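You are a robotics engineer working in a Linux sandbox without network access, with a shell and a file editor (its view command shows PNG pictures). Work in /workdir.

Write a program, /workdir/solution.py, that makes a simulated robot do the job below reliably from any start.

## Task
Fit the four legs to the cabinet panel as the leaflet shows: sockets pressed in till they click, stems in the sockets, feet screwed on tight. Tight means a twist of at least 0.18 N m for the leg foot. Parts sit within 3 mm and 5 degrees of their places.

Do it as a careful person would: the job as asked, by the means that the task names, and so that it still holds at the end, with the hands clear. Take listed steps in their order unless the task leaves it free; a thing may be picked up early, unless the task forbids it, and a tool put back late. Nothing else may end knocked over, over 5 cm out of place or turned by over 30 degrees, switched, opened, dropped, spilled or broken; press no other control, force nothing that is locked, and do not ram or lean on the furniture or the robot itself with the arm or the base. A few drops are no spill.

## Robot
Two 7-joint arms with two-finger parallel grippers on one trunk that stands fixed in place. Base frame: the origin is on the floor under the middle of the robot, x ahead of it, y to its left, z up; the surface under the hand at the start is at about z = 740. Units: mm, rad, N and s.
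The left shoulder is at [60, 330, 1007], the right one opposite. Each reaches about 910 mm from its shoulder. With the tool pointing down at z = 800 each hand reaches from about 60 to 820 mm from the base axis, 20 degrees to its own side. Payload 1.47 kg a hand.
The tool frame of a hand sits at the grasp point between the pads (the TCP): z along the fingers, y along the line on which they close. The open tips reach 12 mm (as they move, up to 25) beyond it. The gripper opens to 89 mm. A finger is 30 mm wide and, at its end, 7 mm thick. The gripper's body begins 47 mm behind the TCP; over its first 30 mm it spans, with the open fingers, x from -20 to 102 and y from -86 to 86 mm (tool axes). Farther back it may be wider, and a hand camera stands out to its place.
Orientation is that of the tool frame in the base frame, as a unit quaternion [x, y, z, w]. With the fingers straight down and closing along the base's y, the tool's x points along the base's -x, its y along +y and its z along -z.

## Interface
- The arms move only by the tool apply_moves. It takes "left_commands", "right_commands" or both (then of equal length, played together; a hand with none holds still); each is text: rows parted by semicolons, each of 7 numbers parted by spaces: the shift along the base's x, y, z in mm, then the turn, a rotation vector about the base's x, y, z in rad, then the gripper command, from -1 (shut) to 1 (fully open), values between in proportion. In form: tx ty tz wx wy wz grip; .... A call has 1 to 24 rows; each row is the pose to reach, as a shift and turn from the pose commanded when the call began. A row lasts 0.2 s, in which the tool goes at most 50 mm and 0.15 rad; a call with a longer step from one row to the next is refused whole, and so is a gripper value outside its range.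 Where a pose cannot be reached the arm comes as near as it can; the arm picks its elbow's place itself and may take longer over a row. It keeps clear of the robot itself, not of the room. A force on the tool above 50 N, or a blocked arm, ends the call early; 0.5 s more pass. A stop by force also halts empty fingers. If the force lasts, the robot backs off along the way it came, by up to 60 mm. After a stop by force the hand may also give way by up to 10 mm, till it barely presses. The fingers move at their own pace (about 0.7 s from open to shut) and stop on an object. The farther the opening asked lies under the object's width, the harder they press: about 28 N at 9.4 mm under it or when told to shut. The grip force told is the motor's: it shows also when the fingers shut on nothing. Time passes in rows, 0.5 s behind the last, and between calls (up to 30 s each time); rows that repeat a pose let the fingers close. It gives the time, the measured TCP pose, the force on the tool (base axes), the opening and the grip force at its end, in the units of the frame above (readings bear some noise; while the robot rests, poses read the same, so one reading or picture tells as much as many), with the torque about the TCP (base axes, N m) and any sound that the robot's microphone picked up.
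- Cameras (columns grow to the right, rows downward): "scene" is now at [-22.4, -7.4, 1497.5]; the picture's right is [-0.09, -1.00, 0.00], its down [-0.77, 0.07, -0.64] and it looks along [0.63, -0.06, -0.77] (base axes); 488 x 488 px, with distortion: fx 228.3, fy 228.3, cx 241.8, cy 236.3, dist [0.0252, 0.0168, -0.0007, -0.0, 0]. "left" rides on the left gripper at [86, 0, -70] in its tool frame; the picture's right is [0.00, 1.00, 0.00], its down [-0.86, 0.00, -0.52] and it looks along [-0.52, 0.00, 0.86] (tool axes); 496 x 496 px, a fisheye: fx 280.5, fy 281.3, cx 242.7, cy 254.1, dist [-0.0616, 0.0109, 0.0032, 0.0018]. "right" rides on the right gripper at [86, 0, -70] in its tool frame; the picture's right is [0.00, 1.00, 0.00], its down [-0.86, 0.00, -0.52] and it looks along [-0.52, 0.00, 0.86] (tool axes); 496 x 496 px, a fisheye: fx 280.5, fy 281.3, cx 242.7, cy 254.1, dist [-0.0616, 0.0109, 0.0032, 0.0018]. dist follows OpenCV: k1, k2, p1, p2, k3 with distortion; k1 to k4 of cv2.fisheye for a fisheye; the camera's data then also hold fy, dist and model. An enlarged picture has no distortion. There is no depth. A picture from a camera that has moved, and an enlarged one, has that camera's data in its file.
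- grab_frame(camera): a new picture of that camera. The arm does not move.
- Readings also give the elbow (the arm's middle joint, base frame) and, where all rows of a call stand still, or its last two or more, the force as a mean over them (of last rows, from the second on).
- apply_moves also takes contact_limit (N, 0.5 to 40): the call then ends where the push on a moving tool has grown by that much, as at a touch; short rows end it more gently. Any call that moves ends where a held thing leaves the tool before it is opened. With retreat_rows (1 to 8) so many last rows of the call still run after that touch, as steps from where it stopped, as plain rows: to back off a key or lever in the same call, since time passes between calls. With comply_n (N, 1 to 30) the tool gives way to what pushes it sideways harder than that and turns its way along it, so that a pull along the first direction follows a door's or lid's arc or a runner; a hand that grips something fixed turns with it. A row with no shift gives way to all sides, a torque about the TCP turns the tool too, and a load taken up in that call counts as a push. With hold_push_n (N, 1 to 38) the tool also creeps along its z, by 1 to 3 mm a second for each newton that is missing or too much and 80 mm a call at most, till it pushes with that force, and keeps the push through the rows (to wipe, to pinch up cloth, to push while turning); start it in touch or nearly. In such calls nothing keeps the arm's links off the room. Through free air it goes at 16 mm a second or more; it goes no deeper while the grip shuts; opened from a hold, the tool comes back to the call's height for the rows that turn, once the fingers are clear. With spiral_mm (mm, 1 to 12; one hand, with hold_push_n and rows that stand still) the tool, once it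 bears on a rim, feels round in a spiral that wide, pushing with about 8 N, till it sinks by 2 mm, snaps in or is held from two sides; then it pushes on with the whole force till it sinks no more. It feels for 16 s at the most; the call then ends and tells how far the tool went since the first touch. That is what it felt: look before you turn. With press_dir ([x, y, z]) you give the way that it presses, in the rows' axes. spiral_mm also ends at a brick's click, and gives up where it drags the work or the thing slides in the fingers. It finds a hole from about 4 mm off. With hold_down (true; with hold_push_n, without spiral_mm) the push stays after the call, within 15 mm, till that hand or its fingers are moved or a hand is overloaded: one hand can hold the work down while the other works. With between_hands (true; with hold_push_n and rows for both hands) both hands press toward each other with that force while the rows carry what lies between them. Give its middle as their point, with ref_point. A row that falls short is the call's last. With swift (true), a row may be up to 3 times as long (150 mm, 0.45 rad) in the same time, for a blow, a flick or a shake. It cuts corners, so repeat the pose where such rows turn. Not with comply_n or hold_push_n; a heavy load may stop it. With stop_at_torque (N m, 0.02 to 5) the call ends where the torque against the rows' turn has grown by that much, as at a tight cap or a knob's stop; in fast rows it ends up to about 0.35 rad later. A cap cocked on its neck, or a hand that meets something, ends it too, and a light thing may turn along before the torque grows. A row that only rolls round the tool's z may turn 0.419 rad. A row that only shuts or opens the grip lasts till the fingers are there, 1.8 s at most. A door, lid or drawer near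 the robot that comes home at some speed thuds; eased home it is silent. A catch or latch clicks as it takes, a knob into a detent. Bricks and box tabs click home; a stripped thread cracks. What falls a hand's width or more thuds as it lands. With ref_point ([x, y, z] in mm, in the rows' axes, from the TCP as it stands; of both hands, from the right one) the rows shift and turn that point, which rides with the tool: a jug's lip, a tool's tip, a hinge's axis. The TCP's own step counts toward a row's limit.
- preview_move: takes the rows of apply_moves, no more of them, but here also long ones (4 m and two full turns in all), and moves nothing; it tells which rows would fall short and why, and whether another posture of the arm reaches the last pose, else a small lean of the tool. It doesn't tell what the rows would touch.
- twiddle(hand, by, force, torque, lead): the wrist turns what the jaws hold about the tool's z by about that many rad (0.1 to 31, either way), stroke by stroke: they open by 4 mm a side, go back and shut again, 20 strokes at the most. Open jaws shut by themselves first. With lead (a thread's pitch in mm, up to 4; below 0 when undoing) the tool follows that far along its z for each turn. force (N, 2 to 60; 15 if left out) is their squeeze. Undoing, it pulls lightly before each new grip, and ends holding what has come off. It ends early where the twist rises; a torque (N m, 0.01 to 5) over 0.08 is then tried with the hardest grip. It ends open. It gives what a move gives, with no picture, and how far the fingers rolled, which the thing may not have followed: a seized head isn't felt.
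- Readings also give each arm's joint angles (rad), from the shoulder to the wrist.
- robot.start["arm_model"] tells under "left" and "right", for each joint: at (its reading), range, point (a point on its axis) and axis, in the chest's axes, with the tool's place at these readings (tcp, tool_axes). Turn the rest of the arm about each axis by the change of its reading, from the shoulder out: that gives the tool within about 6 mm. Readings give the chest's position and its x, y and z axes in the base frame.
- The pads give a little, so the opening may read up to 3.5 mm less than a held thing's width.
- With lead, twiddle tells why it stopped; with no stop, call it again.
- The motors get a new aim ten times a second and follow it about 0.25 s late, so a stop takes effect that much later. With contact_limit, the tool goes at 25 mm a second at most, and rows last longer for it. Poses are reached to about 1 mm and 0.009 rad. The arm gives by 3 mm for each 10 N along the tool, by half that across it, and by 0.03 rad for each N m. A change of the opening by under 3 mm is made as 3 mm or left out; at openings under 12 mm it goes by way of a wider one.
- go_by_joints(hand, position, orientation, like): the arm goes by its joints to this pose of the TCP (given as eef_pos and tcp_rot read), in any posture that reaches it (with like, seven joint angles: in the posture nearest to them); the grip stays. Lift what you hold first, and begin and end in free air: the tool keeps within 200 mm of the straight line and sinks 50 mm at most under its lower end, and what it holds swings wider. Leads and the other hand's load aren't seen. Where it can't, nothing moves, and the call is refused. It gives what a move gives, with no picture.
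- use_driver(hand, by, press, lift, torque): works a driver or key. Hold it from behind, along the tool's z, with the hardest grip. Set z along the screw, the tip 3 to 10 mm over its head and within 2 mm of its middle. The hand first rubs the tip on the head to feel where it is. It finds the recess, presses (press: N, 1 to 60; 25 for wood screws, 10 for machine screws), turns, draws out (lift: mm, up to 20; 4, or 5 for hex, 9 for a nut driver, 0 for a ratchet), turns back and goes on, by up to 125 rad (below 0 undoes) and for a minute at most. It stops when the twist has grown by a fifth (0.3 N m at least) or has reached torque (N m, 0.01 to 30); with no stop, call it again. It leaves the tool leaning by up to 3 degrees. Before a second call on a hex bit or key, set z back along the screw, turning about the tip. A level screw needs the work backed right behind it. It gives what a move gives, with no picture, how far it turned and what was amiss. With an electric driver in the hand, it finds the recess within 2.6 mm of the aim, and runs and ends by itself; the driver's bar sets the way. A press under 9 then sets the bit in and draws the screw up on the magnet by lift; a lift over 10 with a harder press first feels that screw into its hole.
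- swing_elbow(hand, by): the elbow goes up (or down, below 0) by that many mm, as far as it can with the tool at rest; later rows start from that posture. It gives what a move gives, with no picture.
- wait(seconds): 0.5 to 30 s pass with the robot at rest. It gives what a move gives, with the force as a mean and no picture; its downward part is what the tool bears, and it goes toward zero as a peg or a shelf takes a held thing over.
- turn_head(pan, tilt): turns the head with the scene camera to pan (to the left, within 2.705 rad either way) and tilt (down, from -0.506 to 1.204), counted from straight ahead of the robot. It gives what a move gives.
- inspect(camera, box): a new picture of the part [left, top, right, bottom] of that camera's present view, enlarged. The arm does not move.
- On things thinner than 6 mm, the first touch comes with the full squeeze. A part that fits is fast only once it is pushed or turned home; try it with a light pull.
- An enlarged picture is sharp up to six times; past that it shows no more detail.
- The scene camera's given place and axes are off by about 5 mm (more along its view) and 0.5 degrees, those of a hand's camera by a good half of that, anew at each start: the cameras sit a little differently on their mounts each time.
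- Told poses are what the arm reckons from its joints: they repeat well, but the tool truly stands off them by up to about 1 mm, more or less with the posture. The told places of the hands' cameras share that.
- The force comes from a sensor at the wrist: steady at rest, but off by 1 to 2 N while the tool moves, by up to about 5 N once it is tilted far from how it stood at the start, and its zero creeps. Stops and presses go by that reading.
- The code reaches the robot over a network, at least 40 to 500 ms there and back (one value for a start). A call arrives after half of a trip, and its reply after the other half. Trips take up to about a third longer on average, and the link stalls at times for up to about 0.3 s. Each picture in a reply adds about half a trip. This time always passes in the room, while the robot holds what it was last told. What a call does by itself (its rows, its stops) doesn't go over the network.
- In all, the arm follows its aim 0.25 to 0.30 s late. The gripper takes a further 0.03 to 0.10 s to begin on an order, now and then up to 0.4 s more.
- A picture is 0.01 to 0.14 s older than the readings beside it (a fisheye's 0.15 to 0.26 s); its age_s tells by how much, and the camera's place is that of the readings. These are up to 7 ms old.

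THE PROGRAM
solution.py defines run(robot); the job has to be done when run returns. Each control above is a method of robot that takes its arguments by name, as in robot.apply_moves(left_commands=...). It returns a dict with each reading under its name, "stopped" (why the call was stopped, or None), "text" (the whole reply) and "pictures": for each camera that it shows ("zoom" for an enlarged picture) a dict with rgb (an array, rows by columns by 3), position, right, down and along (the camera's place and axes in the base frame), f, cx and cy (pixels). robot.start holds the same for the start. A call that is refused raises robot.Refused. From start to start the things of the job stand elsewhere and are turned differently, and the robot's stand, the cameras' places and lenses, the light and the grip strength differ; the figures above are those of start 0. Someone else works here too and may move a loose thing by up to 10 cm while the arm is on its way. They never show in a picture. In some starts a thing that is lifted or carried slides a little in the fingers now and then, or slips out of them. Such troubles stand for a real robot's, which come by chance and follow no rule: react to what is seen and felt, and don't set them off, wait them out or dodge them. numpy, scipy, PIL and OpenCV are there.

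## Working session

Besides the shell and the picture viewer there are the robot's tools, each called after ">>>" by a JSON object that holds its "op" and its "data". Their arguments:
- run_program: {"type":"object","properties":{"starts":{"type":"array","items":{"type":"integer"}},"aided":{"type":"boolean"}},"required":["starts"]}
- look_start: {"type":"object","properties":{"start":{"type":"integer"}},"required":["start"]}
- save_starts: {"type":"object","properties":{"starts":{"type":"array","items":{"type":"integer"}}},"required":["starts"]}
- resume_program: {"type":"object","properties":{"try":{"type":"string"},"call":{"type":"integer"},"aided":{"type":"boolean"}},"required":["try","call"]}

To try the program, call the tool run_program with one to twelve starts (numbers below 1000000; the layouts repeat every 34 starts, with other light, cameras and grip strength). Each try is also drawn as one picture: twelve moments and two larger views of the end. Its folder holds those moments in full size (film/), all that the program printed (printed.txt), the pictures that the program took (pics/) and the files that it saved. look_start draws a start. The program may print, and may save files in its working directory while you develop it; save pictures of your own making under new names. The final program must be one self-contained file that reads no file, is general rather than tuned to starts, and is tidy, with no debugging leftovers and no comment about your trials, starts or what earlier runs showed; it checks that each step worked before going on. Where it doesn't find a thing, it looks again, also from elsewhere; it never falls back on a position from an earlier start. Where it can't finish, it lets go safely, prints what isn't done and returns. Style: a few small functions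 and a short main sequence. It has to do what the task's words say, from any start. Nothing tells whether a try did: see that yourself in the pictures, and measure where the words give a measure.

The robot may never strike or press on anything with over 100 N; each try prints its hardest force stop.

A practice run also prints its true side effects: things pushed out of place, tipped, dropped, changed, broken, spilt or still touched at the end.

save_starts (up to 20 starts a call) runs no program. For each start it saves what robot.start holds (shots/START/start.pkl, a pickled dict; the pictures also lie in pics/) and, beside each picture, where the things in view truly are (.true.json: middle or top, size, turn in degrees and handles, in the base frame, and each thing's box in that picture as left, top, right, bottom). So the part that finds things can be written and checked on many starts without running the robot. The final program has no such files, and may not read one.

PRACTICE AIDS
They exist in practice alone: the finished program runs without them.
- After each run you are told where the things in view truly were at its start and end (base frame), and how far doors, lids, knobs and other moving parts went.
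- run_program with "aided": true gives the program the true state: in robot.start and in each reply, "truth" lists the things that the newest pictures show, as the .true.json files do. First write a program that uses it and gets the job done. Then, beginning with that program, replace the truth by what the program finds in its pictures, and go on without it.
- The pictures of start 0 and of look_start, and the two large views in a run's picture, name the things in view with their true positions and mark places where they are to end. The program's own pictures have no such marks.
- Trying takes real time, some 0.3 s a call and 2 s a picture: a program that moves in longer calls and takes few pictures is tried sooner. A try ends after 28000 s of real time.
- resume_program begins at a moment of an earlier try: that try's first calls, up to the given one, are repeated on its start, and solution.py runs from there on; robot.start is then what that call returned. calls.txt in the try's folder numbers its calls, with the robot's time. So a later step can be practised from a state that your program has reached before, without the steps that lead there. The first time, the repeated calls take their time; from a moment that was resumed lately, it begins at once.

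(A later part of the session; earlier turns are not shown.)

```bash
cd /workdir && cat d_job.py
```

```text
# ---------------------------------------------------------------- what is known of the bench

class Bench:
    def __init__(self, robot):
        self.hands = [Hand(robot, "left"), Hand(robot, "right")]
        self.scene = Camera(robot, "scene")
        self.eye = camera_pose(self.scene.lens)
        self.panel, self.leaflet, self.loose = None, None, []
        self.legs = [{} for _ in CORNERS]

    @property
    def parts(self):
        return self.loose + [part for leg in self.legs for part in leg.values()]

    @property
    def safe_height(self):
        """Where an empty hand passes over everything."""
        return max([TABLE + HEIGHT["stem"]] + [part.points[:, 2].max() for part in self.parts]) + 45

    def lacking(self, kind):
        return [corner for corner, leg in enumerate(self.legs) if kind not in leg]

    def seat(self, corner, kind):
        """Where a part of that kind belongs."""
        return self.panel @ frame(CORNERS[corner] + UP * SEAT[kind], about_z(np.pi / 2))

    def obstacles(self, but=None):
        return np.vstack([part.points for part in self.parts + [self.leaflet] if part is not but] + [place(self.panel, FIXTURE_EDGES)])

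    def clearance(self, pose, boxes, obstacles):
        """The least room, up to 15 mm, round boxes that ride with the tool."""
        corners, points = np.vstack(boxes), local(pose, obstacles)
        points = points[((points > corners.min(0) - 15) & (points < corners.max(0) + 15)).all(1)]
        corners = local(self.panel, place(pose, corners))
        return min([corners[:, 2].min() + PANEL - TABLE, distance_to(SLAB, corners).min(), distance_to(FIXTURE[1], corners).min()]
                   + [distance_to(each, points).min(initial=15) for each in boxes])

    def park(self, but=None):
        for hand in self.hands:
            if hand is not but:
                hand.park()

    def travel(self, hand, goal):
        self.park(but=hand)
        hand.travel(goal, self.safe_height)

    def carry(self, hand, goal):
        """Takes the held part to a pose, as low as the things on the way allow."""
        obstacles, gap = self.obstacles(), hand.read("finger_gap")
        way, needed = [hand.pose] + hand.path(hand.pose, goal, 15), []
        for pose in way:
            boxes = hand.boxes(pose, gap, gap) + [bounds(body) for body in hand.load.bodies]
            levels = np.arange(min(hand.pose[2, 3], goal[2, 3]), 1100, 4)
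            needed.append(next((z for z in levels if self.clearance(raised(pose, z - pose[2, 3]), boxes, obstacles) > 11), 1100))
        needed[0], needed[-1] = max(needed[0], way[0][2, 3]), max(needed[-1], goal[2, 3])
        rows_apart = np.abs(np.subtract.outer(range(len(way)), range(len(way))))
        heights = (needed - 14 * np.maximum(rows_apart - 1, 0)).max(1)
        rows = [hand.within_reach(raised(pose, z - pose[2, 3])) for pose, z in zip(way, heights)]
        hand.follow(hand.path(hand.pose, rows[0], 20) + rows[1:] + hand.path(rows[-1], goal, 15))


def find_panel(bench):
    """Looks for the panel's holes where the head points, then to both sides; returns the picture that shows them."""
    ahead = bench.eye[:3, 3] + bench.eye[:3, 2] * 640 / bench.eye[0, 2]
    for x, y in ((0, 0), (0, 200), (0, -200), (120, 0), (0, 400), (0, -400)):
        middle = np.array([ahead[0] + x, ahead[1] + y, PANEL])
        view = bench.scene.picture(bench.eye, middle + box([-180, -260, 0], [180, 260, 0]))
        bench.panel = panel_from(holes_in(view, middle, (200, 280), 0.8))
        if bench.panel is not None:
            return view
    raise Trouble("the panel was not found")


def calibrate_hand(bench, hand):
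    """Views the nearer holes from four sides; returns the panel's pose as this hand finds it."""
    own = place(bench.panel, CORNERS[CORNERS[:, 1] * hand.side > 0])
    middle, views = own.mean(0) - [40, 0, 0], []
    for around, height in ((1.0, 180), (2.4, 115), (3.8, 180), (5.2, 180)):
        axes = tool_axes(heading(middle - hand.shoulder) + hand.side * around)
        bench.travel(hand, hand.within_reach(frame(middle + UP * height, axes)))
        views.append(hand.look(np.vstack([box(corner - [30, 50, 0], corner + [30, 50, 0]) for corner in own])))
    return calibrate(hand.camera, views, bench.panel, 30, 0.35)


def take_bearings(bench):
    """Finds the panel, and how each of the three cameras truly sits."""
    bench.park()
    view = find_panel(bench)
    left, right = [calibrate_hand(bench, hand) for hand in bench.hands]
    bench.panel = frame((left + right)[:3, 3] / 2, about_z(heading((left + right)[:3, 0])))
    calibrate(bench.scene, [view], bench.panel, 0.01, 0.8)


def shows(bench, plan, evidence, part):
    """Whether a plan shows a part where it is thought to be."""
    seen, share = fit_outline([(plan, covers_of(plan, part, bench.panel, bench.parts))], part, LEVEL)
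    return share > 0.6 and np.linalg.norm(seen.middle - part.middle) < 4 and np.mean(evidence[paint(plan, part.bodies)] > 0) > 0.7


def at_corners(bench):
    """The next part of each leg as it would stand if it were let go over its place: all the way in, or just started."""
    return [Part(kind, raised(bench.seat(corner, kind), lift)) for corner, leg in enumerate(bench.legs)
            for kind in list(SEAT)[len(leg):len(leg) + 1] for lift in (0, DEPTH[kind] - 2)]


def add_parts(bench, plan):
    """Adds the further parts that a plan shows: first the distinct ones, then whatever may be a missing one."""
    for part in at_corners(bench):
        if shows(bench, plan, plastic_in(plan, bench.panel, bench.leaflet, bench.loose), part):
            bench.loose.append(part)
    for least_share in (0.6, 0.35):
        bench.loose += find_parts(plan, bench.panel, bench.leaflet, bench.parts, least_share)
    log_survey(bench, plan)  # DEV


def survey(bench):
    """Finds the leaflet and the loose parts with the scene camera."""
    bench.park()
    thirds = [place(bench.panel, box([-215, y - 220, -30], [340, y + 220, 70])) for y in (-410, 0, 410)]
    plan = mosaic([bench.scene.picture(bench.eye, third) for third in thirds], bench.panel)
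    bench.leaflet = bench.leaflet or find_leaflet(plan, bench.panel)
    evidence = plastic_in(plan, bench.panel, bench.leaflet)
    bench.loose = [part for part in bench.loose if part.sure and shows(bench, plan, evidence, part)]
    add_parts(bench, plan)


def go_over(bench, point, height, around=0.0):
    """Takes the nearer hand over a point to look down on it."""
    hand = min(bench.hands, key=lambda each: np.linalg.norm(point - each.shoulder))
    away = heading(point - hand.shoulder)
    back = about_z(away) @ [max(np.linalg.norm((point - hand.shoulder)[:2]) - 640, 20), 0, 0]
    hand.opening = 89
    bench.travel(hand, hand.within_reach(frame([*(point - back)[:2], height], tool_axes(away + np.pi + around))))
    return hand


def search(bench, kind):
    """Looks down on the bench with the hands' cameras for a part that the scene camera does not show."""
    for x, y in product((90, -100), (0, -330, 330)):
        middle = place(bench.panel, [x, y, -30])
        view = go_over(bench, middle, TABLE + 310).look(middle + box([-140, -240, 0], [150, 240, 0]))
        add_parts(bench, mosaic([view], bench.panel))
        if any(part.kind == kind for part in bench.loose):
            return
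    raise Trouble(f"no further {kind} was found")


def examine(bench, part):
    """Views a doubtful part from two sides to find just how it lies; forgets it if there is none."""
    sights, middle, height = [], part.middle, bench.safe_height + 25
    bench.loose.remove(part)
    for around in (-0.8, 0.8):
        hand = go_over(bench, middle, height, around)
        view = hand.look(bounds(middle[None], [75, 75, 20]))
        sights.append((view, hand.covers + covers_of(view, part, bench.panel, bench.parts)))
    plan = mosaic([hand.look(bounds(middle[None], [170, 170, 0]))], bench.panel)
    evidence = plastic_in(plan, bench.panel, bench.leaflet, bench.parts)
    guesses = [part] + guesses_at(plan, bench.panel, evidence, plan.pixels(middle), [part.kind])
    guesses += [other for other in at_corners(bench) if other.kind == part.kind and np.linalg.norm(other.middle - middle) < 40]
    seen, share = best_fit(sights, guesses, ANYHOW, 8)
    log_examine(bench, sights, plan, part, seen, share)  # DEV
    if share < 0.6:
        raise Trouble(f"what seemed a {part.kind} is none")
    seen.sure = True
    bench.loose.append(seen)


# ---------------------------------------------------------------- choosing a move

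Grip = namedtuple("Grip", "pose gap opening")  # the tool's pose, and the width between the fingers when shut and open
GRIP_HEIGHT = {"socket": 22, "stem": 60, "foot": 24}
FITTING_GRIP = {"socket": (42, 4), "stem": (34, 19), "foot": (52, 18)}  # the width, and how far the tips pass the grip's height
STANDING_PITCH = {"socket": (-0.3, 1.05), "stem": (-0.75, 1.3), "foot": (-0.3, 1.05)}  # the tool's, to stand a part upright


def grips_on(part, for_fitting):
    """Grips across a part's axis, each with what speaks against it. To be fitted, a part is taken along its axis."""
    kind, (gap, bite) = part.kind, FITTING_GRIP[part.kind]
    yaws = np.arange(24) * np.pi / 12 + heading(part.pose[2, :2]) * (not part.upright)
    if kind == "socket":
        yaws = np.pi / 2 * np.array([1, 3] if for_fitting else range(4))
    for yaw, pitch in product(yaws, [0] if for_fitting else np.arange(-21, 21) * np.pi / 21):
        axes, tipped = part.pose[:3, :3] @ tool_axes(yaw, pitch), abs(pitch - np.clip(pitch, *STANDING_PITCH[kind]))
        if kind == "socket" and not for_fitting:
            gap = 72 if abs(np.sin(yaw)) > 0.5 else 46
        if axes[2, 2] < -0.65 and abs(axes[2, 1]) < 0.5:
            fault = 20 * tipped + 8 * np.arccos(min(-axes[2, 2], 1)) + 3 * abs(pitch) + 10 * abs(axes[2, 1])
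            for depth, spare in product([bite] if for_fitting else (18, 12, 7), (22, 9)):
                point = place(part.pose, UP * GRIP_HEIGHT[kind]) - axes[:, 2] * (tip_reach(gap) - depth)
                yield Grip(frame(point, axes), gap, min(gap + spare, 89)), fault - 0.5 * depth - 0.25 * spare


def backed_off(pose):
    return pose @ frame(-UP * 45)


def best_grip(bench, hand, part, for_fitting):
    """The cost of the best grip that is in reach and has room, and that grip; or None."""
    obstacles, own, best = bench.obstacles(but=part), part.points, None
    options = [(fault + abs(hand.roll_at(grip.pose)), grip) for grip, fault in grips_on(part, for_fitting) if hand.reaches(grip.pose)]
    for fault, grip in sorted(options, key=lambda option: option[0]):
        if best and fault > best[0]:
            break
        boxes = hand.boxes(grip.pose, grip.gap, grip.opening)
        room = bench.clearance(grip.pose, boxes, obstacles)
        if room > 1.5 and min(distance_to(body, local(grip.pose, own)).min() for body in BODY) > 4:
            room = min(room, bench.clearance(backed_off(grip.pose), boxes, obstacles))
            if room > 1.5 and (not best or fault + 8 - min(room, 8) < best[0]):
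                best = fault + 8 - min(room, 8), grip
    return best


def corners_for(bench, hand, kind):
    """The corners lacking that kind which a hand can work at; first those that the other one is farthest from."""
    def slacks(corner):
        pose = frame(bench.seat(corner, "foot")[:3, 3] + UP * 45, tool_axes(0))
        return hand.slack(pose), max(each.slack(pose) for each in bench.hands if each is not hand)

    return sorted((corner for corner in bench.lacking(kind) if slacks(corner)[0] > min(slacks(corner)[1], 20)), key=lambda corner: slacks(corner)[1])


def choose_move(bench, kind):
    """The hand and the part to go on with, and whether it can fit that part at once. Parts on the panel come first."""
    parts = [part for part in bench.loose if part.kind == kind]
    for group, for_fitting in product(([part for part in parts if beyond_panel(bench.panel, part.middle) < 10], parts), (True, False)):
        pairs = [(hand, part) for hand, part in product(bench.hands, group) if not for_fitting or (part.upright and corners_for(bench, hand, kind))]
        moves = [(hand, part, best[0]) for hand, part in pairs if (best := best_grip(bench, hand, part, for_fitting))]
        if moves:
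            choice = [hand for hand, _, _ in moves].count
            return *min(moves, key=lambda move: (choice(move[0]) * for_fitting, move[2]))[:2], for_fitting
    raise Trouble(f"no {kind} can be gripped")


def free_spots(bench, hand, taker):
    """Level places to set a part down on, the best first: roomy, near, and within reach of the hand that takes it next."""
    others = np.array([part.middle for part in bench.loose] + list(place(bench.panel, CORNERS)))[:, :2]
    spots = []
    for x, y in product(range(-120, 121, 20), range(-500, 501, 20)):
        spot = place(bench.panel, [x, y, 0])
        edge, room = beyond_panel(bench.panel, spot), np.linalg.norm(others - spot[:2], axis=1).min()
        spot[2] = PANEL if edge < 0 else TABLE
        giving, taking = (each.slack(frame(spot + UP * 130, tool_axes(0))) for each in (hand, taker))
        if not -45 < edge < 80 and room > 65 and taking > 20:
            way = np.linalg.norm(spot - hand.pose[:3, 3])
            spots.append((min(room, 110) + min(giving, 20) / 2 + min(taking, 40) / 2 - abs(x) / 5 - way / 12, spot))
    return [spot for _, spot in sorted(spots, key=lambda each: -each[0])]


def resting_pose(bench, hand):
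    """A pose of the tool that sets the held part down on a free spot, as nearly upright as the grip allows."""
    kind, axis, obstacles = hand.load.kind, hand.load.pose[:3, 2], bench.obstacles()
    wanted = np.arctan2(axis[0], -axis[2])
    pitch = np.clip(wanted, *STANDING_PITCH[kind])
    takers = [each for each in [hand, *bench.hands] if corners_for(bench, each, kind) and abs(pitch - wanted) < 0.3]
    for spot in free_spots(bench, hand, (takers + [hand])[0])[:150]:
        poses = []
        for axes in (tool_axes(yaw, pitch) for yaw in np.arange(24) * np.pi / 12):
            offset = [*(axes @ hand.load.middle)[:2], (np.vstack(hand.load.bodies) @ axes[2]).min()]
            poses.append(frame(spot - offset, axes))
        for pose in sorted(filter(hand.reaches, poses), key=lambda each: abs(hand.roll_at(each)) + abs(hand.roll_at(each) - hand.roll)):
            boxes = hand.boxes(pose, hand.grasp.gap, hand.grasp.opening)
            if bench.clearance(raised(pose, 10), boxes, obstacles) > 10:
                return pose
    raise Trouble(f"there is no free spot to set the {kind} down")


# ---------------------------------------------------------------- taking and setting down

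def look_closely(bench, hand, part):
    """Measures a loose part's pose anew with the hand's camera."""
    view = hand.look(bounds(part.points, [25, 25, 0]))
    sights = [(view, hand.covers + covers_of(view, part, bench.panel, bench.parts))]
    guesses = [Part(part.kind, frame(shift) @ part.pose) for shift in [(0, 0, 0), *prism(ring(8, 4), 0)]]
    seen, share = best_fit(sights, guesses, LEVEL, 6)
    log_fit("loose", sights, part, seen, share)  # DEV
    if share < 0.65:
        raise Trouble(f"the {part.kind} is not as it was")
    part.pose = seen.pose


def pick_up(bench, hand, part, for_fitting):
    part.sure, grip = False, best_grip(bench, hand, part, for_fitting)[1]
    hand.opening = 89
    bench.travel(hand, hand.lifted(raised(backed_off(grip.pose), 55), bench.safe_height - 30))
    look_closely(bench, hand, part)
    best = best_grip(bench, hand, part, for_fitting)
    if not best:
        raise Trouble(f"there is no room to grip the {part.kind}")
    hand.grasp = grip = best[1]
    log_grip(hand, part, grip)  # DEV
    hand.opening = grip.opening
    hand.move(hand.within_reach(frame(hand.pose[:3, 3], grip.pose[:3, :3])), backed_off(grip.pose))
    hand.creep(grip.pose)
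    hand.grip(0)
    show(hand, "gripped")  # DEV
    if not hand.holding or not -6 < hand.read("finger_gap") - grip.gap < 4:
        raise Trouble(f"the grip missed the {part.kind}")
    bench.loose.remove(part)
    hand.load = Part(part.kind, np.linalg.inv(hand.pose) @ part.pose)


def measure_load(hand, view):
    """Measures how the held part lies in the fingers; tells whether that is still as it was gripped."""
    sights, held, axes = [(view, hand.covers)], hand.held, hand.pose[:3, :3]
    seen, share = best_fit(sights, [held], [2, 2, 2, 0, 0, 0.1], 3, axes)
    slid = [Part(held.kind, hand.pose @ frame([x, 0, z], turn([0, tilt, 0])) @ hand.load.pose) for x, z, tilt in product((-6, 0, 6), (-5, 0, 8), (-0.15, 0, 0.15))]
    loosely, better = best_fit(sights, slid, [6, 2, 6, 0, 0.15, 0.1], 4, axes) if share < 0.9 else (seen, share)
    log_fit("held", sights, held, seen, share)  # DEV
    log_fit("slid?", sights, held, loosely, better) if share < 0.9 else None  # DEV
    if not hand.holding:
        raise Trouble(f"the {held.kind} has slipped out of the fingers")
    if better > 0.5:
        hand.load.pose = np.linalg.inv(hand.pose) @ (loosely if better > share + 0.12 else seen).pose
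    return max(share, better) > 0.55 and np.hypot(*hand.load.pose[:2, 3]) < 4 and hand.load.pose[2, 2] < -np.cos(0.04)


def let_go(hand):
    """Opens the fingers and draws them back, clear of the part."""
    hand.load = None
    hand.grip(hand.grasp.opening)
    hand.move(hand.within_reach(backed_off(hand.pose)), hand.within_reach(raised(backed_off(hand.pose), 25)))


def set_down(bench, hand):
    """Sets the held part down on a free spot, by touch."""
    bench.carry(hand, raised(resting_pose(bench, hand), 14))
    measure_load(hand, hand.look(bounds(hand.held.points, 15)))
    axis = hand.held.pose[:3, 2]
    if 0.8 < axis[2] < 0.999:
        righting = Rotation.align_vectors([UP], [axis])[0].as_matrix()
        hand.move(frame(hand.held.middle, righting) @ frame(-hand.held.middle) @ hand.pose)
    if hand.play([raised(hand.pose, -step) for step in range(2, 41, 2)], contact_limit=2.5) or not hand.holding:
        raise Trouble(f"the {hand.load.kind} did not come to stand")
    part = hand.held
    show(hand, "set down")  # DEV
    if part.pose[2, 2] > 0.98:
        level = PANEL if beyond_panel(bench.panel, part.middle) < 0 else TABLE
        part = Part(part.kind, frame([*part.pose[:2, 3], level], about_z(heading(part.pose[:3, 0]))))
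        part.sure = True
    bench.loose.append(part)
    let_go(hand)


# ---------------------------------------------------------------- fitting

def measure_seat(bench, hand, view, corner):
    """The pose that the held part is to have, from the holes or the part that it goes into."""
    kind = hand.load.kind
    seat = bench.seat(corner, kind)
    if kind == "socket":
        spots, numbers = match_holes(holes_in(view, place(bench.panel, CORNERS[corner]), (30, 50), 0.2), bench.panel)
        found, shift = len(numbers) >= 2, (spots - place(bench.panel, HOLES[numbers])).sum(0) / max(len(numbers), 1)
        log("   holes", numbers, shift)  # DEV
    else:
        *lower, below = bench.legs[corner].values()
        sights = [(view, hand.covers + hand.held.bodies + [part.bodies[1] for part in lower])]
        seen, share = fit_outline(sights, below, [3, 3, 0, 0, 0, 0], 4)
        log_fit("seat", sights, below, seen, share)  # DEV
        found, shift = share > 0.55, (seen.pose - seat)[:3, 3] * [1, 1, 0]
    if not found:
        raise Trouble(f"the place for the {kind} was not seen")
    return frame(shift) @ seat


def tool_over(hand, seat):
    """The pose of the tool, fingers down, that puts the held part at its seat with the wrist well within its range."""
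    yaw = heading(seat[:3, 3] - hand.shoulder) + np.pi
    yaw += wrap(heading(seat[:3, 0]) - heading(tool_axes(yaw) @ hand.load.pose[:3, 0]), SYMMETRY[hand.load.kind])
    return frame(seat[:3, 3] - tool_axes(yaw) @ hand.load.pose[:3, 3], tool_axes(yaw))


def line_up(bench, hand, corner):
    """Brings the held part to just over its place; returns its pose when fitted."""
    kind = hand.load.kind
    seat = bench.seat(corner, kind)
    bench.carry(hand, hand.within_reach(raised(tool_over(hand, seat), DEPTH[kind] + 50)))
    view = hand.look(np.vstack([bounds(hand.held.points, [8, 8, 0]), place(seat, box([-42, -30, -SEAT[kind] * 0.4], [42, 30, DEPTH[kind]]))]))
    if not measure_load(hand, view):
        raise Trouble(f"the {kind} has slid in the fingers")
    seat = measure_seat(bench, hand, view, corner)
    goal = raised(tool_over(hand, seat), DEPTH[kind] + 3)
    hand.move(hand.within_reach(raised(goal, 12)))
    hand.creep(goal)
    show(hand, "lined up")  # DEV
    return seat


def proud(hand, seat):
    """How far the held part stands above its seat."""
    return (hand.held.pose - seat)[2, 3]


def press_socket(hand, seat):
    hand.press(10, 2)
    if proud(hand, seat) > 9.3:
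        hand.press(12, 1, spiral_mm=3)
    if proud(hand, seat) < 9.3:
        hand.press(38, 3)
    hand.press(1, 2.4)


def insert_stem(hand, seat):
    hand.press(8, 3)
    if proud(hand, seat) > 16:
        hand.press(10, 1, spiral_mm=3)
    if 1.5 < proud(hand, seat) < 16:
        hand.press(22, 3)
    hand.press(1, 1.4)


def regrip(hand):
    """Lets go of the foot, turns the wrist back and takes the foot again."""
    hand.press(1, 0.8)
    hand.grip(hand.grasp.gap + 14)
    hand.spin(-2.85 - hand.roll, 0.41)
    hand.grip(0)


def tighten(hand, zero):
    """Turns on in small steps; tells whether the twist, read at rest, has come well over the 0.18 N m asked."""
    for _ in range(14):
        hand.spin(0.035, 0.1)
        show(hand, "tighten")  # DEV
        if hand.read("moment")[2] - zero > 0.255:
            return True
    return False


def screw_foot(hand, seat):
    zero = hand.read("moment")[2]
    hand.press(5, 1.6)
    if proud(hand, seat) > 14.5:
        hand.press(8, 1, spiral_mm=3)
    for _ in range(10):
        if hand.roll > 2.0:
            regrip(hand)
        if not hand.spin(min(2.6 - hand.roll, 5.7), 0.24, hold_push_n=4, stop_at_torque=0.11) and tighten(hand, zero):
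            return
    raise Trouble("the foot did not come tight")


def sits_home(bench, hand, part):
    """Whether the hand's camera shows a fitted part at the height of its seat."""
    view = hand.look(bounds(part.points, [15, 15, 0]))
    sights = [(view, hand.covers)]
    seen, share = best_fit(sights, [Part(part.kind, raised(part.pose, lift)) for lift in (0, 5, 12)], [0.3, 0.3, 8, 0, 0, 0], 4)
    log_fit("home?", sights, part, seen, share)  # DEV
    return share > 0.5 and abs((seen.pose - part.pose)[2, 3]) < 2.5


def fit(bench, hand):
    """Fits the held part: where it stands if it is started at a corner already, or else at the next corner of this hand."""
    kind = hand.load.kind
    offsets = {corner: (hand.held.pose - bench.seat(corner, kind))[:3, 3] for corner in bench.lacking(kind)}
    started = [corner for corner, offset in offsets.items() if np.hypot(*offset[:2]) < 3 and offset[2] < DEPTH[kind] - 1.5]
    corner = (started + corners_for(bench, hand, kind))[0]
    seat = frame(offsets[corner] * [1, 1, 0]) @ bench.seat(corner, kind) if started else line_up(bench, hand, corner)
    try:
        {"socket": press_socket, "stem": insert_stem, "foot": screw_foot}[kind](hand, seat)
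        log("   proud", proud(hand, seat))  # DEV
    finally:
        let_go(hand)
    if not sits_home(bench, hand, Part(kind, seat)):
        raise Trouble(f"the {kind} did not go home")
    bench.legs[corner][kind] = Part(kind, seat)


def move_one(bench, kind):
    """Fits one more part of a kind, or sets one down so that it can be fitted: more upright, or in reach of the right hand."""
    if not any(part.kind == kind for part in bench.loose):
        search(bench, kind)
    for part in [part for part in bench.loose if part.kind == kind and not part.sure]:
        examine(bench, part)
    hand, part, for_fitting = choose_move(bench, kind)
    log("MOVE", hand.name, kind, part.middle, "fit" if for_fitting else "relay")  # DEV
    pick_up(bench, hand, part, for_fitting)
    if for_fitting:
        fit(bench, hand)
    else:
        set_down(bench, hand)


def free_hands(bench):
    """After a trouble: sets down a part that is still held, and opens the fingers."""
    for hand in bench.hands:
        if hand.load and hand.holding:
            set_down(bench, hand)
        elif not hand.parked and hand.grasp:
            let_go(hand)


def fit_all(bench, kind):
    """Fits the four parts of a kind, and looks at the bench anew whenever a step has not worked."""
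    troubles = 0
    survey(bench)
    for _ in range(30):
        try:
            move_one(bench, kind)
        except Trouble as trouble:
            log("TROUBLE", trouble)  # DEV
            troubles += 1
            free_hands(bench)
            if troubles > 8:
                raise
            survey(bench)
        if not bench.lacking(kind):
            return
    raise Trouble(f"a {kind} could not be brought to its place")


def run(robot):
    bench = Bench(robot)
    try:
        take_bearings(bench)
        for kind in SEAT:
            fit_all(bench, kind)
    except Trouble as trouble:
        print(f"Not done: {trouble}. Still to fit:", ", ".join(f"{len(bench.lacking(kind))} x {kind}" for kind in SEAT))
    bench.park()
    log_end(bench)  # DEV
```

```bash
cd /workdir && cat z_dev.py && cat off.py && cat lg.sh
```

```text
import pickle, time, re
np.set_printoptions(precision=1, suppress=True, linewidth=200, floatmode='maxprec')
T0 = time.time()
LOG = open('log.txt', 'w', buffering=1); JLOG = open('joints.txt', 'w', buffering=1)
DEV = dict(truth=[], n=0, t=0, calls=0, data=[], drop={}, drops=0)
def log(*a):
    print(f"[{DEV['calls']} {DEV['t']:.0f}s]", *[round(float(x), 2) if isinstance(x, (float, np.floating)) else x for x in a], file=LOG)
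def show(h, tag='', quiet=False):
    r = h.reading; n = h.name
    extra = [l.split('; the commanded')[0][:150] for l in r['text'].split('\n') if not l.startswith(('left_', 'right_', 'left j', 'right j', 'chest', 'head', 't:', 'truth', 'stops so far'))]
    print(DEV['calls'], n[0], np.round(r[n + '_eef_pos']), np.array2string(np.array(r[n + '_joint angles']), precision=2), r[n + '_elbow'], file=JLOG)
    if quiet and not extra and not r['stopped']: return
    R = h.pose[:3, :3] @ np.diag([-1, 1, -1])
    log('  .' if not (quiet and (extra or r['stopped'])) else '  !', tag, n[0], r[n + '_eef_pos'], 'ypr', Rotation.from_matrix(R).as_euler('ZYX', degrees=True).round(1), 'roll %.2f' % h.roll, 'F', r[n + '_contact_force'], 'M', r[n + '_moment'], 'gap', r[n + '_finger_gap'], r[n + '_grip_force'], extra or '')
def pack(v): return dict(image=np.clip(v.image, 0, 255).astype(np.uint8), pose=v.pose, focus=v.focus, centre=v.centre)
def tilt_of(p): return np.degrees(np.arccos(np.clip(p.pose[2, 2], -1, 1)))
def near_truth(part):
    ts = [t for t in DEV['truth'] if part.kind in t['name'] and 'leaflet' not in t['name']]
    if not ts: return ''
    t = min(ts, key=lambda t: np.linalg.norm(part.middle - t['centre']))
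    return f"err {part.middle - t['centre']} true tilt {t['tilt']}"
def keep(name, **d):
    DEV['n'] += 1
    pickle.dump(dict(d, truth=DEV['truth']), open(f"d{DEV['n']:03d}_{name}.pkl", 'wb'))
def state(bench): return dict(panel=bench.panel, leaflet=bench.leaflet.pose, legs=[{k: p.pose for k, p in leg.items()} for leg in bench.legs], loose=[(p.kind, p.pose, p.sure) for p in bench.loose])
def log_fit(tag, sights, before, seen, share):
    keep(tag.strip('?') + '_' + seen.kind, sights=[(pack(v), c) for v, c in sights], before=before.pose, seen=seen.pose, kind=seen.kind)
    log('  ', tag, DEV['n'], seen.kind, seen.middle, 'moved', seen.middle - before.middle, 'tilt %.1f' % tilt_of(seen), 'share %.2f' % share, near_truth(seen))
def log_examine(bench, sights, plan, before, seen, share):
    keep('examine_' + seen.kind, sights=[(pack(v), c) for v, c in sights], plan=pack(plan), before=before.pose, seen=seen.pose, kind=seen.kind, **state(bench))
    log('EXAMINE', DEV['n'], seen.kind, seen.middle, 'moved', seen.middle - before.middle, 'tilt %.0f -> %.1f' % (tilt_of(before), tilt_of(seen)), 'share %.2f' % share, near_truth(seen))
def log_grip(hand, part, grip):
    a = grip.pose[:3, :3].T @ part.pose[:3, 2]
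    log('   grip lean %.0f slope %.0f pitch %.0f roll %.1f gap %d/%d slack %.0f' % (np.degrees(np.arccos(min(-grip.pose[2, 2], 1))), np.degrees(np.arcsin(grip.pose[2, 1])), np.degrees(np.arctan2(a[0], -a[2])), hand.roll_at(grip.pose), grip.gap, grip.opening, hand.slack(grip.pose)), 'bite %.0f' % (tip_reach(grip.gap) - local(grip.pose, place(part.pose, UP * GRIP_HEIGHT[part.kind]))[2]))
def log_survey(bench, plan):
    keep('survey', view=pack(plan), **state(bench))
    log('SURVEY', DEV['n'], 'loose', len(bench.loose), 'all', len(bench.parts), '; '.join(f"{p.kind[:3]} {p.middle.round().astype(int)} t{tilt_of(p):.0f} {getattr(p, 'note', '')}" for p in bench.loose if not p.sure),
        '| truly astray:', [(t['name'][4:7], t['centre'], t['tilt']) for t in DEV['truth'] if 'leaflet' not in t['name'] and (t['tilt'] > 3 or min([99] + [np.linalg.norm(p.middle - t['centre']) for p in bench.parts]) > 6)] or '')
def log_end(bench):
    bench.scene.robot.grab_frame(camera='scene')
    log('END', f'{time.time() - T0:.0f} s real', 'fitted', len(bench.parts) - len(bench.loose))
class Spy:
    def __init__(self, robot): self.robot = robot
    def __getattr__(self, name):
        f = getattr(self.robot, name)
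        if name in ('start', 'Refused'): return f
        def call(**k):
            DEV['calls'] += 1
            r = f(**k)
            DEV['t'] = r.get('t', DEV['t'])
            if r.get('pictures'): DEV['truth'] = r.get('truth', [])
            return r
        return call
real_run = run
def run(robot):
    DEV['rng'] = np.random.default_rng(int(abs(np.sum(robot.start['pictures']['scene']['rgb'][::7, ::7].astype(int)))) + DEV.get('seed', 0))
    real_run(Spy(robot))
real_follow = Hand.follow
def follow(self, rows, **options):
    """practice only: opens the fingers on the way, to try the recovery"""
    if self.load and not options and len(rows) > 8 and DEV['drop'].get(self.load.kind, 0) > 0 and DEV['rng'].random() < DEV.get('chance', 0.5):
        DEV['drop'][self.load.kind] -= 1
        k = int(min(DEV['rng'].uniform(3, len(rows) * 1.2), len(rows)))
        self.play(rows[:k]); log('TEST DROP', self.load.kind, self.held.middle, k, len(rows))
        self.opening = 80; self.play((rows[k:] + rows[-1:])[:3]); self.grip(80); self.grip(0)
        raise Trouble('test drop')
    return real_follow(self, rows, **options)
Hand.follow = follow
# offline access to the program's code
import pickle, glob, sys, time, numpy as np, cv2
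from PIL import Image
np.set_printoptions(precision=1, suppress=True, linewidth=200)
def log(*a): pass
def show(*a, **k): pass
def log_fit(*a): pass
for _f in ('a_geo.py', 'b_vis.py', 'c_hand.py', 'd_job.py'): exec(compile(open('/workdir/' + _f).read(), _f, 'exec'))
def unpack(v): return View(v['image'].astype(np.float32), v['pose'], v['focus'], v['centre'])
def load(f): return pickle.load(open(f, 'rb'))
def draw(view, parts, covers=(), gamma=0.6, colours=((255, 0, 0), (0, 255, 0), (255, 255, 0), (0, 200, 255))):
    im = (255 * (np.clip(view.image, 0, 255) / 255) ** gamma).astype(np.uint8).copy()
    for k, p in enumerate(parts):
        pts, _ = silhouette(view, p.bodies, covers)
        for q in view.pixels(pts): cv2.circle(im, (int(round(q[0])), int(round(q[1]))), 1, colours[k % len(colours)], -1)
    return im
def sheet(ims, out='/workdir/tmp/m.png', cols=4, size=380):
    ims = [cv2.resize(i, (size, int(size * i.shape[0] / i.shape[1])), interpolation=cv2.INTER_AREA) for i in ims]
    h = max(i.shape[0] for i in ims); rows = (len(ims) + cols - 1) // cols
    M = np.zeros((rows * h, cols * size, 3), np.uint8)
    for k, i in enumerate(ims): M[k // cols * h:k // cols * h + i.shape[0], k % cols * size:(k % cols + 1) * size] = i
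    Image.fromarray(M).save(out)
#!/bin/sh
# lg.sh RUN [level]: compact logs. level 0: events; 1: also fits
for d in runs/$1*; do echo "== $d $(tail -n 3 $d/printed.txt | cut -c1-200)"
if [ "${2:-0}" = 0 ]; then grep -v '^\[[^]]*\]    \?[^ !]' $d/log.txt | grep -v 'calibrate\|MOVE.*fit$' | cut -c1-${3:-230}; else grep -v '^\[[^]]*\]   \. ' $d/log.txt | cut -c1-${3:-200}; fi; done
```

```bash
cd /workdir && ls runs | tail -8; grep -h "held \|slid? \|TROUBLE\|MOVE" runs/020_*start5*/log.txt | cut -c1-200 | head -80
```

```text
019_start4
019_start7
020_start1
020_start10
020_start11
020_start16
020_start5
020_start9
[37 63s] MOVE left socket [546.8 675.6 757.5] fit
[49 96s]    held 3 socket [690.9 290.6 838.1] moved [0.1 0.1 0.7] tilt 0.1 share 0.99 err [0.9 0.6 0.1] true tilt 0
[59 113s] MOVE left socket [537.  457.3 757.5] fit
[69 130s]    held 6 socket [540.6 290.2 837.4] moved [ 0.4  0.  -0.2] tilt 0.5 share 1.00 err [ 0.6  0.2 -0.6] true tilt 0
[79 146s] MOVE left socket [671.6 458.8 757.5] fit
[90 169s]    held 9 socket [690.7  10.5 837.7] moved [ 0.5  0.3 -0. ] tilt 0.3 share 1.00 err [ 0.7  0.5 -0.3] true tilt 0
[100 187s] MOVE left socket [449.1 356.4 757.5] fit
[111 208s]    held 12 socket [540.4  11.2 838.1] moved [ 0.7 -0.   0.7] tilt 0.9 share 1.00 err [0.4 0.2 0.1] true tilt 2
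[126 231s] MOVE left stem [439.6 132.  790. ] fit
[138 253s]    held 16 stem [689.5 289.6 895.5] moved [-0.   0.4  0.4] tilt 0.6 share 0.68 err [0.5 0.6 0.5] true tilt 0
[138 253s]    slid? 17 stem [688.7 289.7 898.1] moved [-0.8  0.5  3. ] tilt 2.7 share 0.81 err [-0.3  0.7  3.1] true tilt 0
[138 253s] TROUBLE the stem has slid in the fingers
[141 258s]    held 18 stem [615.5 211.  834. ] moved [ 0.2  0.2 -0.4] tilt 0.2 share 0.69 err [-0.5  1.   2. ] true tilt 3
[141 258s]    slid? 19 stem [616.2 210.8 834.7] moved [ 0.9 -0.   0.3] tilt 0.5 share 0.82 err [0.2 0.8 2.7] true tilt 3
[149 268s] MOVE left stem [616.1 210.8 820. ] fit
[160 287s]    held 22 stem [689.7 290.3 893.9] moved [ 0.1 -0.1 -0.8] tilt 0.5 share 0.77 err [-0.3  0.3 -1.1] true tilt 0
[160 287s]    slid? 23 stem [690.1 290.2 894. ] moved [ 0.5 -0.2 -0.7] tilt 0.6 share 0.79 err [ 0.1  0.2 -1. ] true tilt 0
[169 301s] MOVE right stem [ 675.9 -139.1  790. ] fit
[182 325s]    held 27 stem [539.6  10.5 895.7] moved [-0.5  0.9 -0.1] tilt 0.4 share 0.89 err [-0.4  0.5 -0.3] true tilt 0
[182 325s]    slid? 28 stem [539.4  10.1 895.6] moved [-0.8  0.5 -0.2] tilt 0.6 share 0.91 err [-0.6  0.1 -0.4] true tilt 0
[191 339s] MOVE right stem [ 782.  -329.1  790. ] relay
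[202 362s]    held 32 stem [614.1  90.6 833.6] moved [-0.7  0.3 -0.2] tilt 0.5 share 1.00 err [-0.9 -0.4 -0.4] true tilt 0
[205 368s] MOVE left stem [613.8  91.  820. ] fit
[218 392s]    held 34 stem [540.1 289.7 895.2] moved [ 0.1 -0.1  0.4] tilt 0.4 share 0.74 err [0.1 0.7 0.2] true tilt 0
[218 392s]    slid? 35 stem [539.6 289.5 897.2] moved [-0.4 -0.3  2.4] tilt 2.3 share 0.82 err [-0.4  0.5  2.2] true tilt 0
[227 406s] MOVE right stem [ 756.4 -203.7  790. ] relay
[241 434s]    held 39 stem [614.7  89.6 833.4] moved [-1.  -0.5  0. ] tilt 0.0 share 0.92 err [-0.3 -0.4  0.4] true tilt 0
[244 439s] MOVE left stem [614.9  90.  820. ] fit
[257 462s]    held 41 stem [690.9  10.  895.8] moved [0.3 0.5 0.5] tilt 1.5 share 0.71 err [0.9 0.  0.8] true tilt 2
[257 462s]    slid? 42 stem [689.9  10.5 897.7] moved [-0.6  1.   2.4] tilt 4.0 share 0.80 err [-0.1  0.5  2.7] true tilt 2
[271 480s] MOVE left foot [ 461.  -200.1  755. ] fit
[283 508s]    held 47 foot [690.4 290.3 940.6] moved [0.3 0.2 0.6] tilt 0.3 share 0.99 err [0.4 0.3 0.6] true tilt 0
[322 590s] MOVE left foot [ 563.8 -140.8  755. ] fit
[333 614s]    held 51 foot [540.6 290.2 941.1] moved [ 0.2 -0.6  0.4] tilt 0.1 share 0.98 err [0.6 0.2 0.1] true tilt 0
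[372 694s] MOVE left foot [432.3 -37.9 755. ] fit
[383 719s]    held 55 foot [691.3  10.8 939.9] moved [0.3 0.4 0.4] tilt 5.1 share 1.00 err [0.3 0.8 0.9] true tilt 5
[423 805s] MOVE right foot [ 648.  -270.4  755. ] fit
[437 834s]    held 59 foot [539.5   9.8 940.2] moved [-0.6  0.1  0.3] tilt 0.7 share 1.00 err [-0.5  0.8  0.2] true tilt 1
```

```bash
cd /workdir && for d in runs/020_*; do echo == $d; grep -h "held " $d/log.txt | sed -E 's/.*held ([0-9]+) ([a-z]+) .*moved (\[[^]]*\]) tilt ([0-9.]+) share ([0-9.]+).*/\1 \2 \5/' | tr '\n' ';'; echo; done
```

```text
== runs/020_start1
3 socket 1.00;6 socket 1.00;9 socket 1.00;12 socket 1.00;14 socket 0.99;18 stem 0.96;22 stem 0.73;27 stem 0.97;29 stem 0.79;34 stem 1.00;36 stem 0.91;41 foot 0.96;45 foot 0.96;49 foot 0.99;53 foot 0.99;[434 893s]   ! play 18  l [651.6, 30.6, 900.4] ypr [154.9   0.1   0.3] roll -0.03 F [-0.5, 0.1, -0.2] M [-0.04, -0.08, -0.01] gap 0.0 15.3 ['stopped in row 10 (left hand): the held thing left the tool'];[434 893s] TROUBLE the left hand was stopped: stopped in row 10 (left hand): the held thing left the tool; the commanded pose is now the measured one;58 foot 0.98;
== runs/020_start10
3 socket 1.00;6 socket 1.00;9 socket 0.98;12 socket 1.00;16 stem 0.66;21 stem 0.70;26 stem 0.22;29 stem 0.72;34 stem 1.00;36 stem 0.64;42 foot 0.99;46 foot 0.98;50 foot 1.00;54 foot 0.99;
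== runs/020_start11
3 socket 1.00;6 socket 0.99;9 socket 1.00;12 socket 0.95;16 stem 0.81;21 stem 0.79;23 stem 0.89;27 stem 0.88;32 stem 0.70;34 stem 0.82;39 stem 0.73;44 stem 1.00;46 stem 0.86;52 foot 0.51;57 foot 0.99;61 foot 0.99;65 foot 0.99;
== runs/020_start16
3 socket 1.00;6 socket 1.00;9 socket 1.00;12 socket 0.98;14 socket 1.00;18 stem 0.75;23 stem 0.72;28 stem 0.80;31 stem 0.69;36 stem 1.00;38 stem 0.77;40 stem 0.82;44 stem 0.74;50 foot 0.94;54 foot 0.96;58 foot 1.00;62 foot 1.00;64 foot 0.96;
== runs/020_start5
3 socket 0.99;6 socket 1.00;9 socket 1.00;12 socket 1.00;16 stem 0.68;18 stem 0.69;22 stem 0.77;27 stem 0.89;32 stem 1.00;34 stem 0.74;39 stem 0.92;41 stem 0.71;47 foot 0.99;51 foot 0.98;55 foot 1.00;59 foot 1.00;
== runs/020_start9
3 socket 1.00;6 socket 1.00;9 socket 1.00;12 socket 0.87;15 socket 1.00;19 stem 0.81;24 stem 0.63;26 stem 0.81;30 stem 0.77;35 stem 0.26;38 stem 0.79;43 stem 1.00;45 stem 0.76;47 stem 0.85;51 stem 0.79;53 stem 0.90;56 stem 0.76;58 stem 0.81;62 stem 0.72;64 stem 0.86;68 stem 0.80;74 foot 0.98;78 foot 1.00;82 foot 0.97;86 foot 1.00;
```

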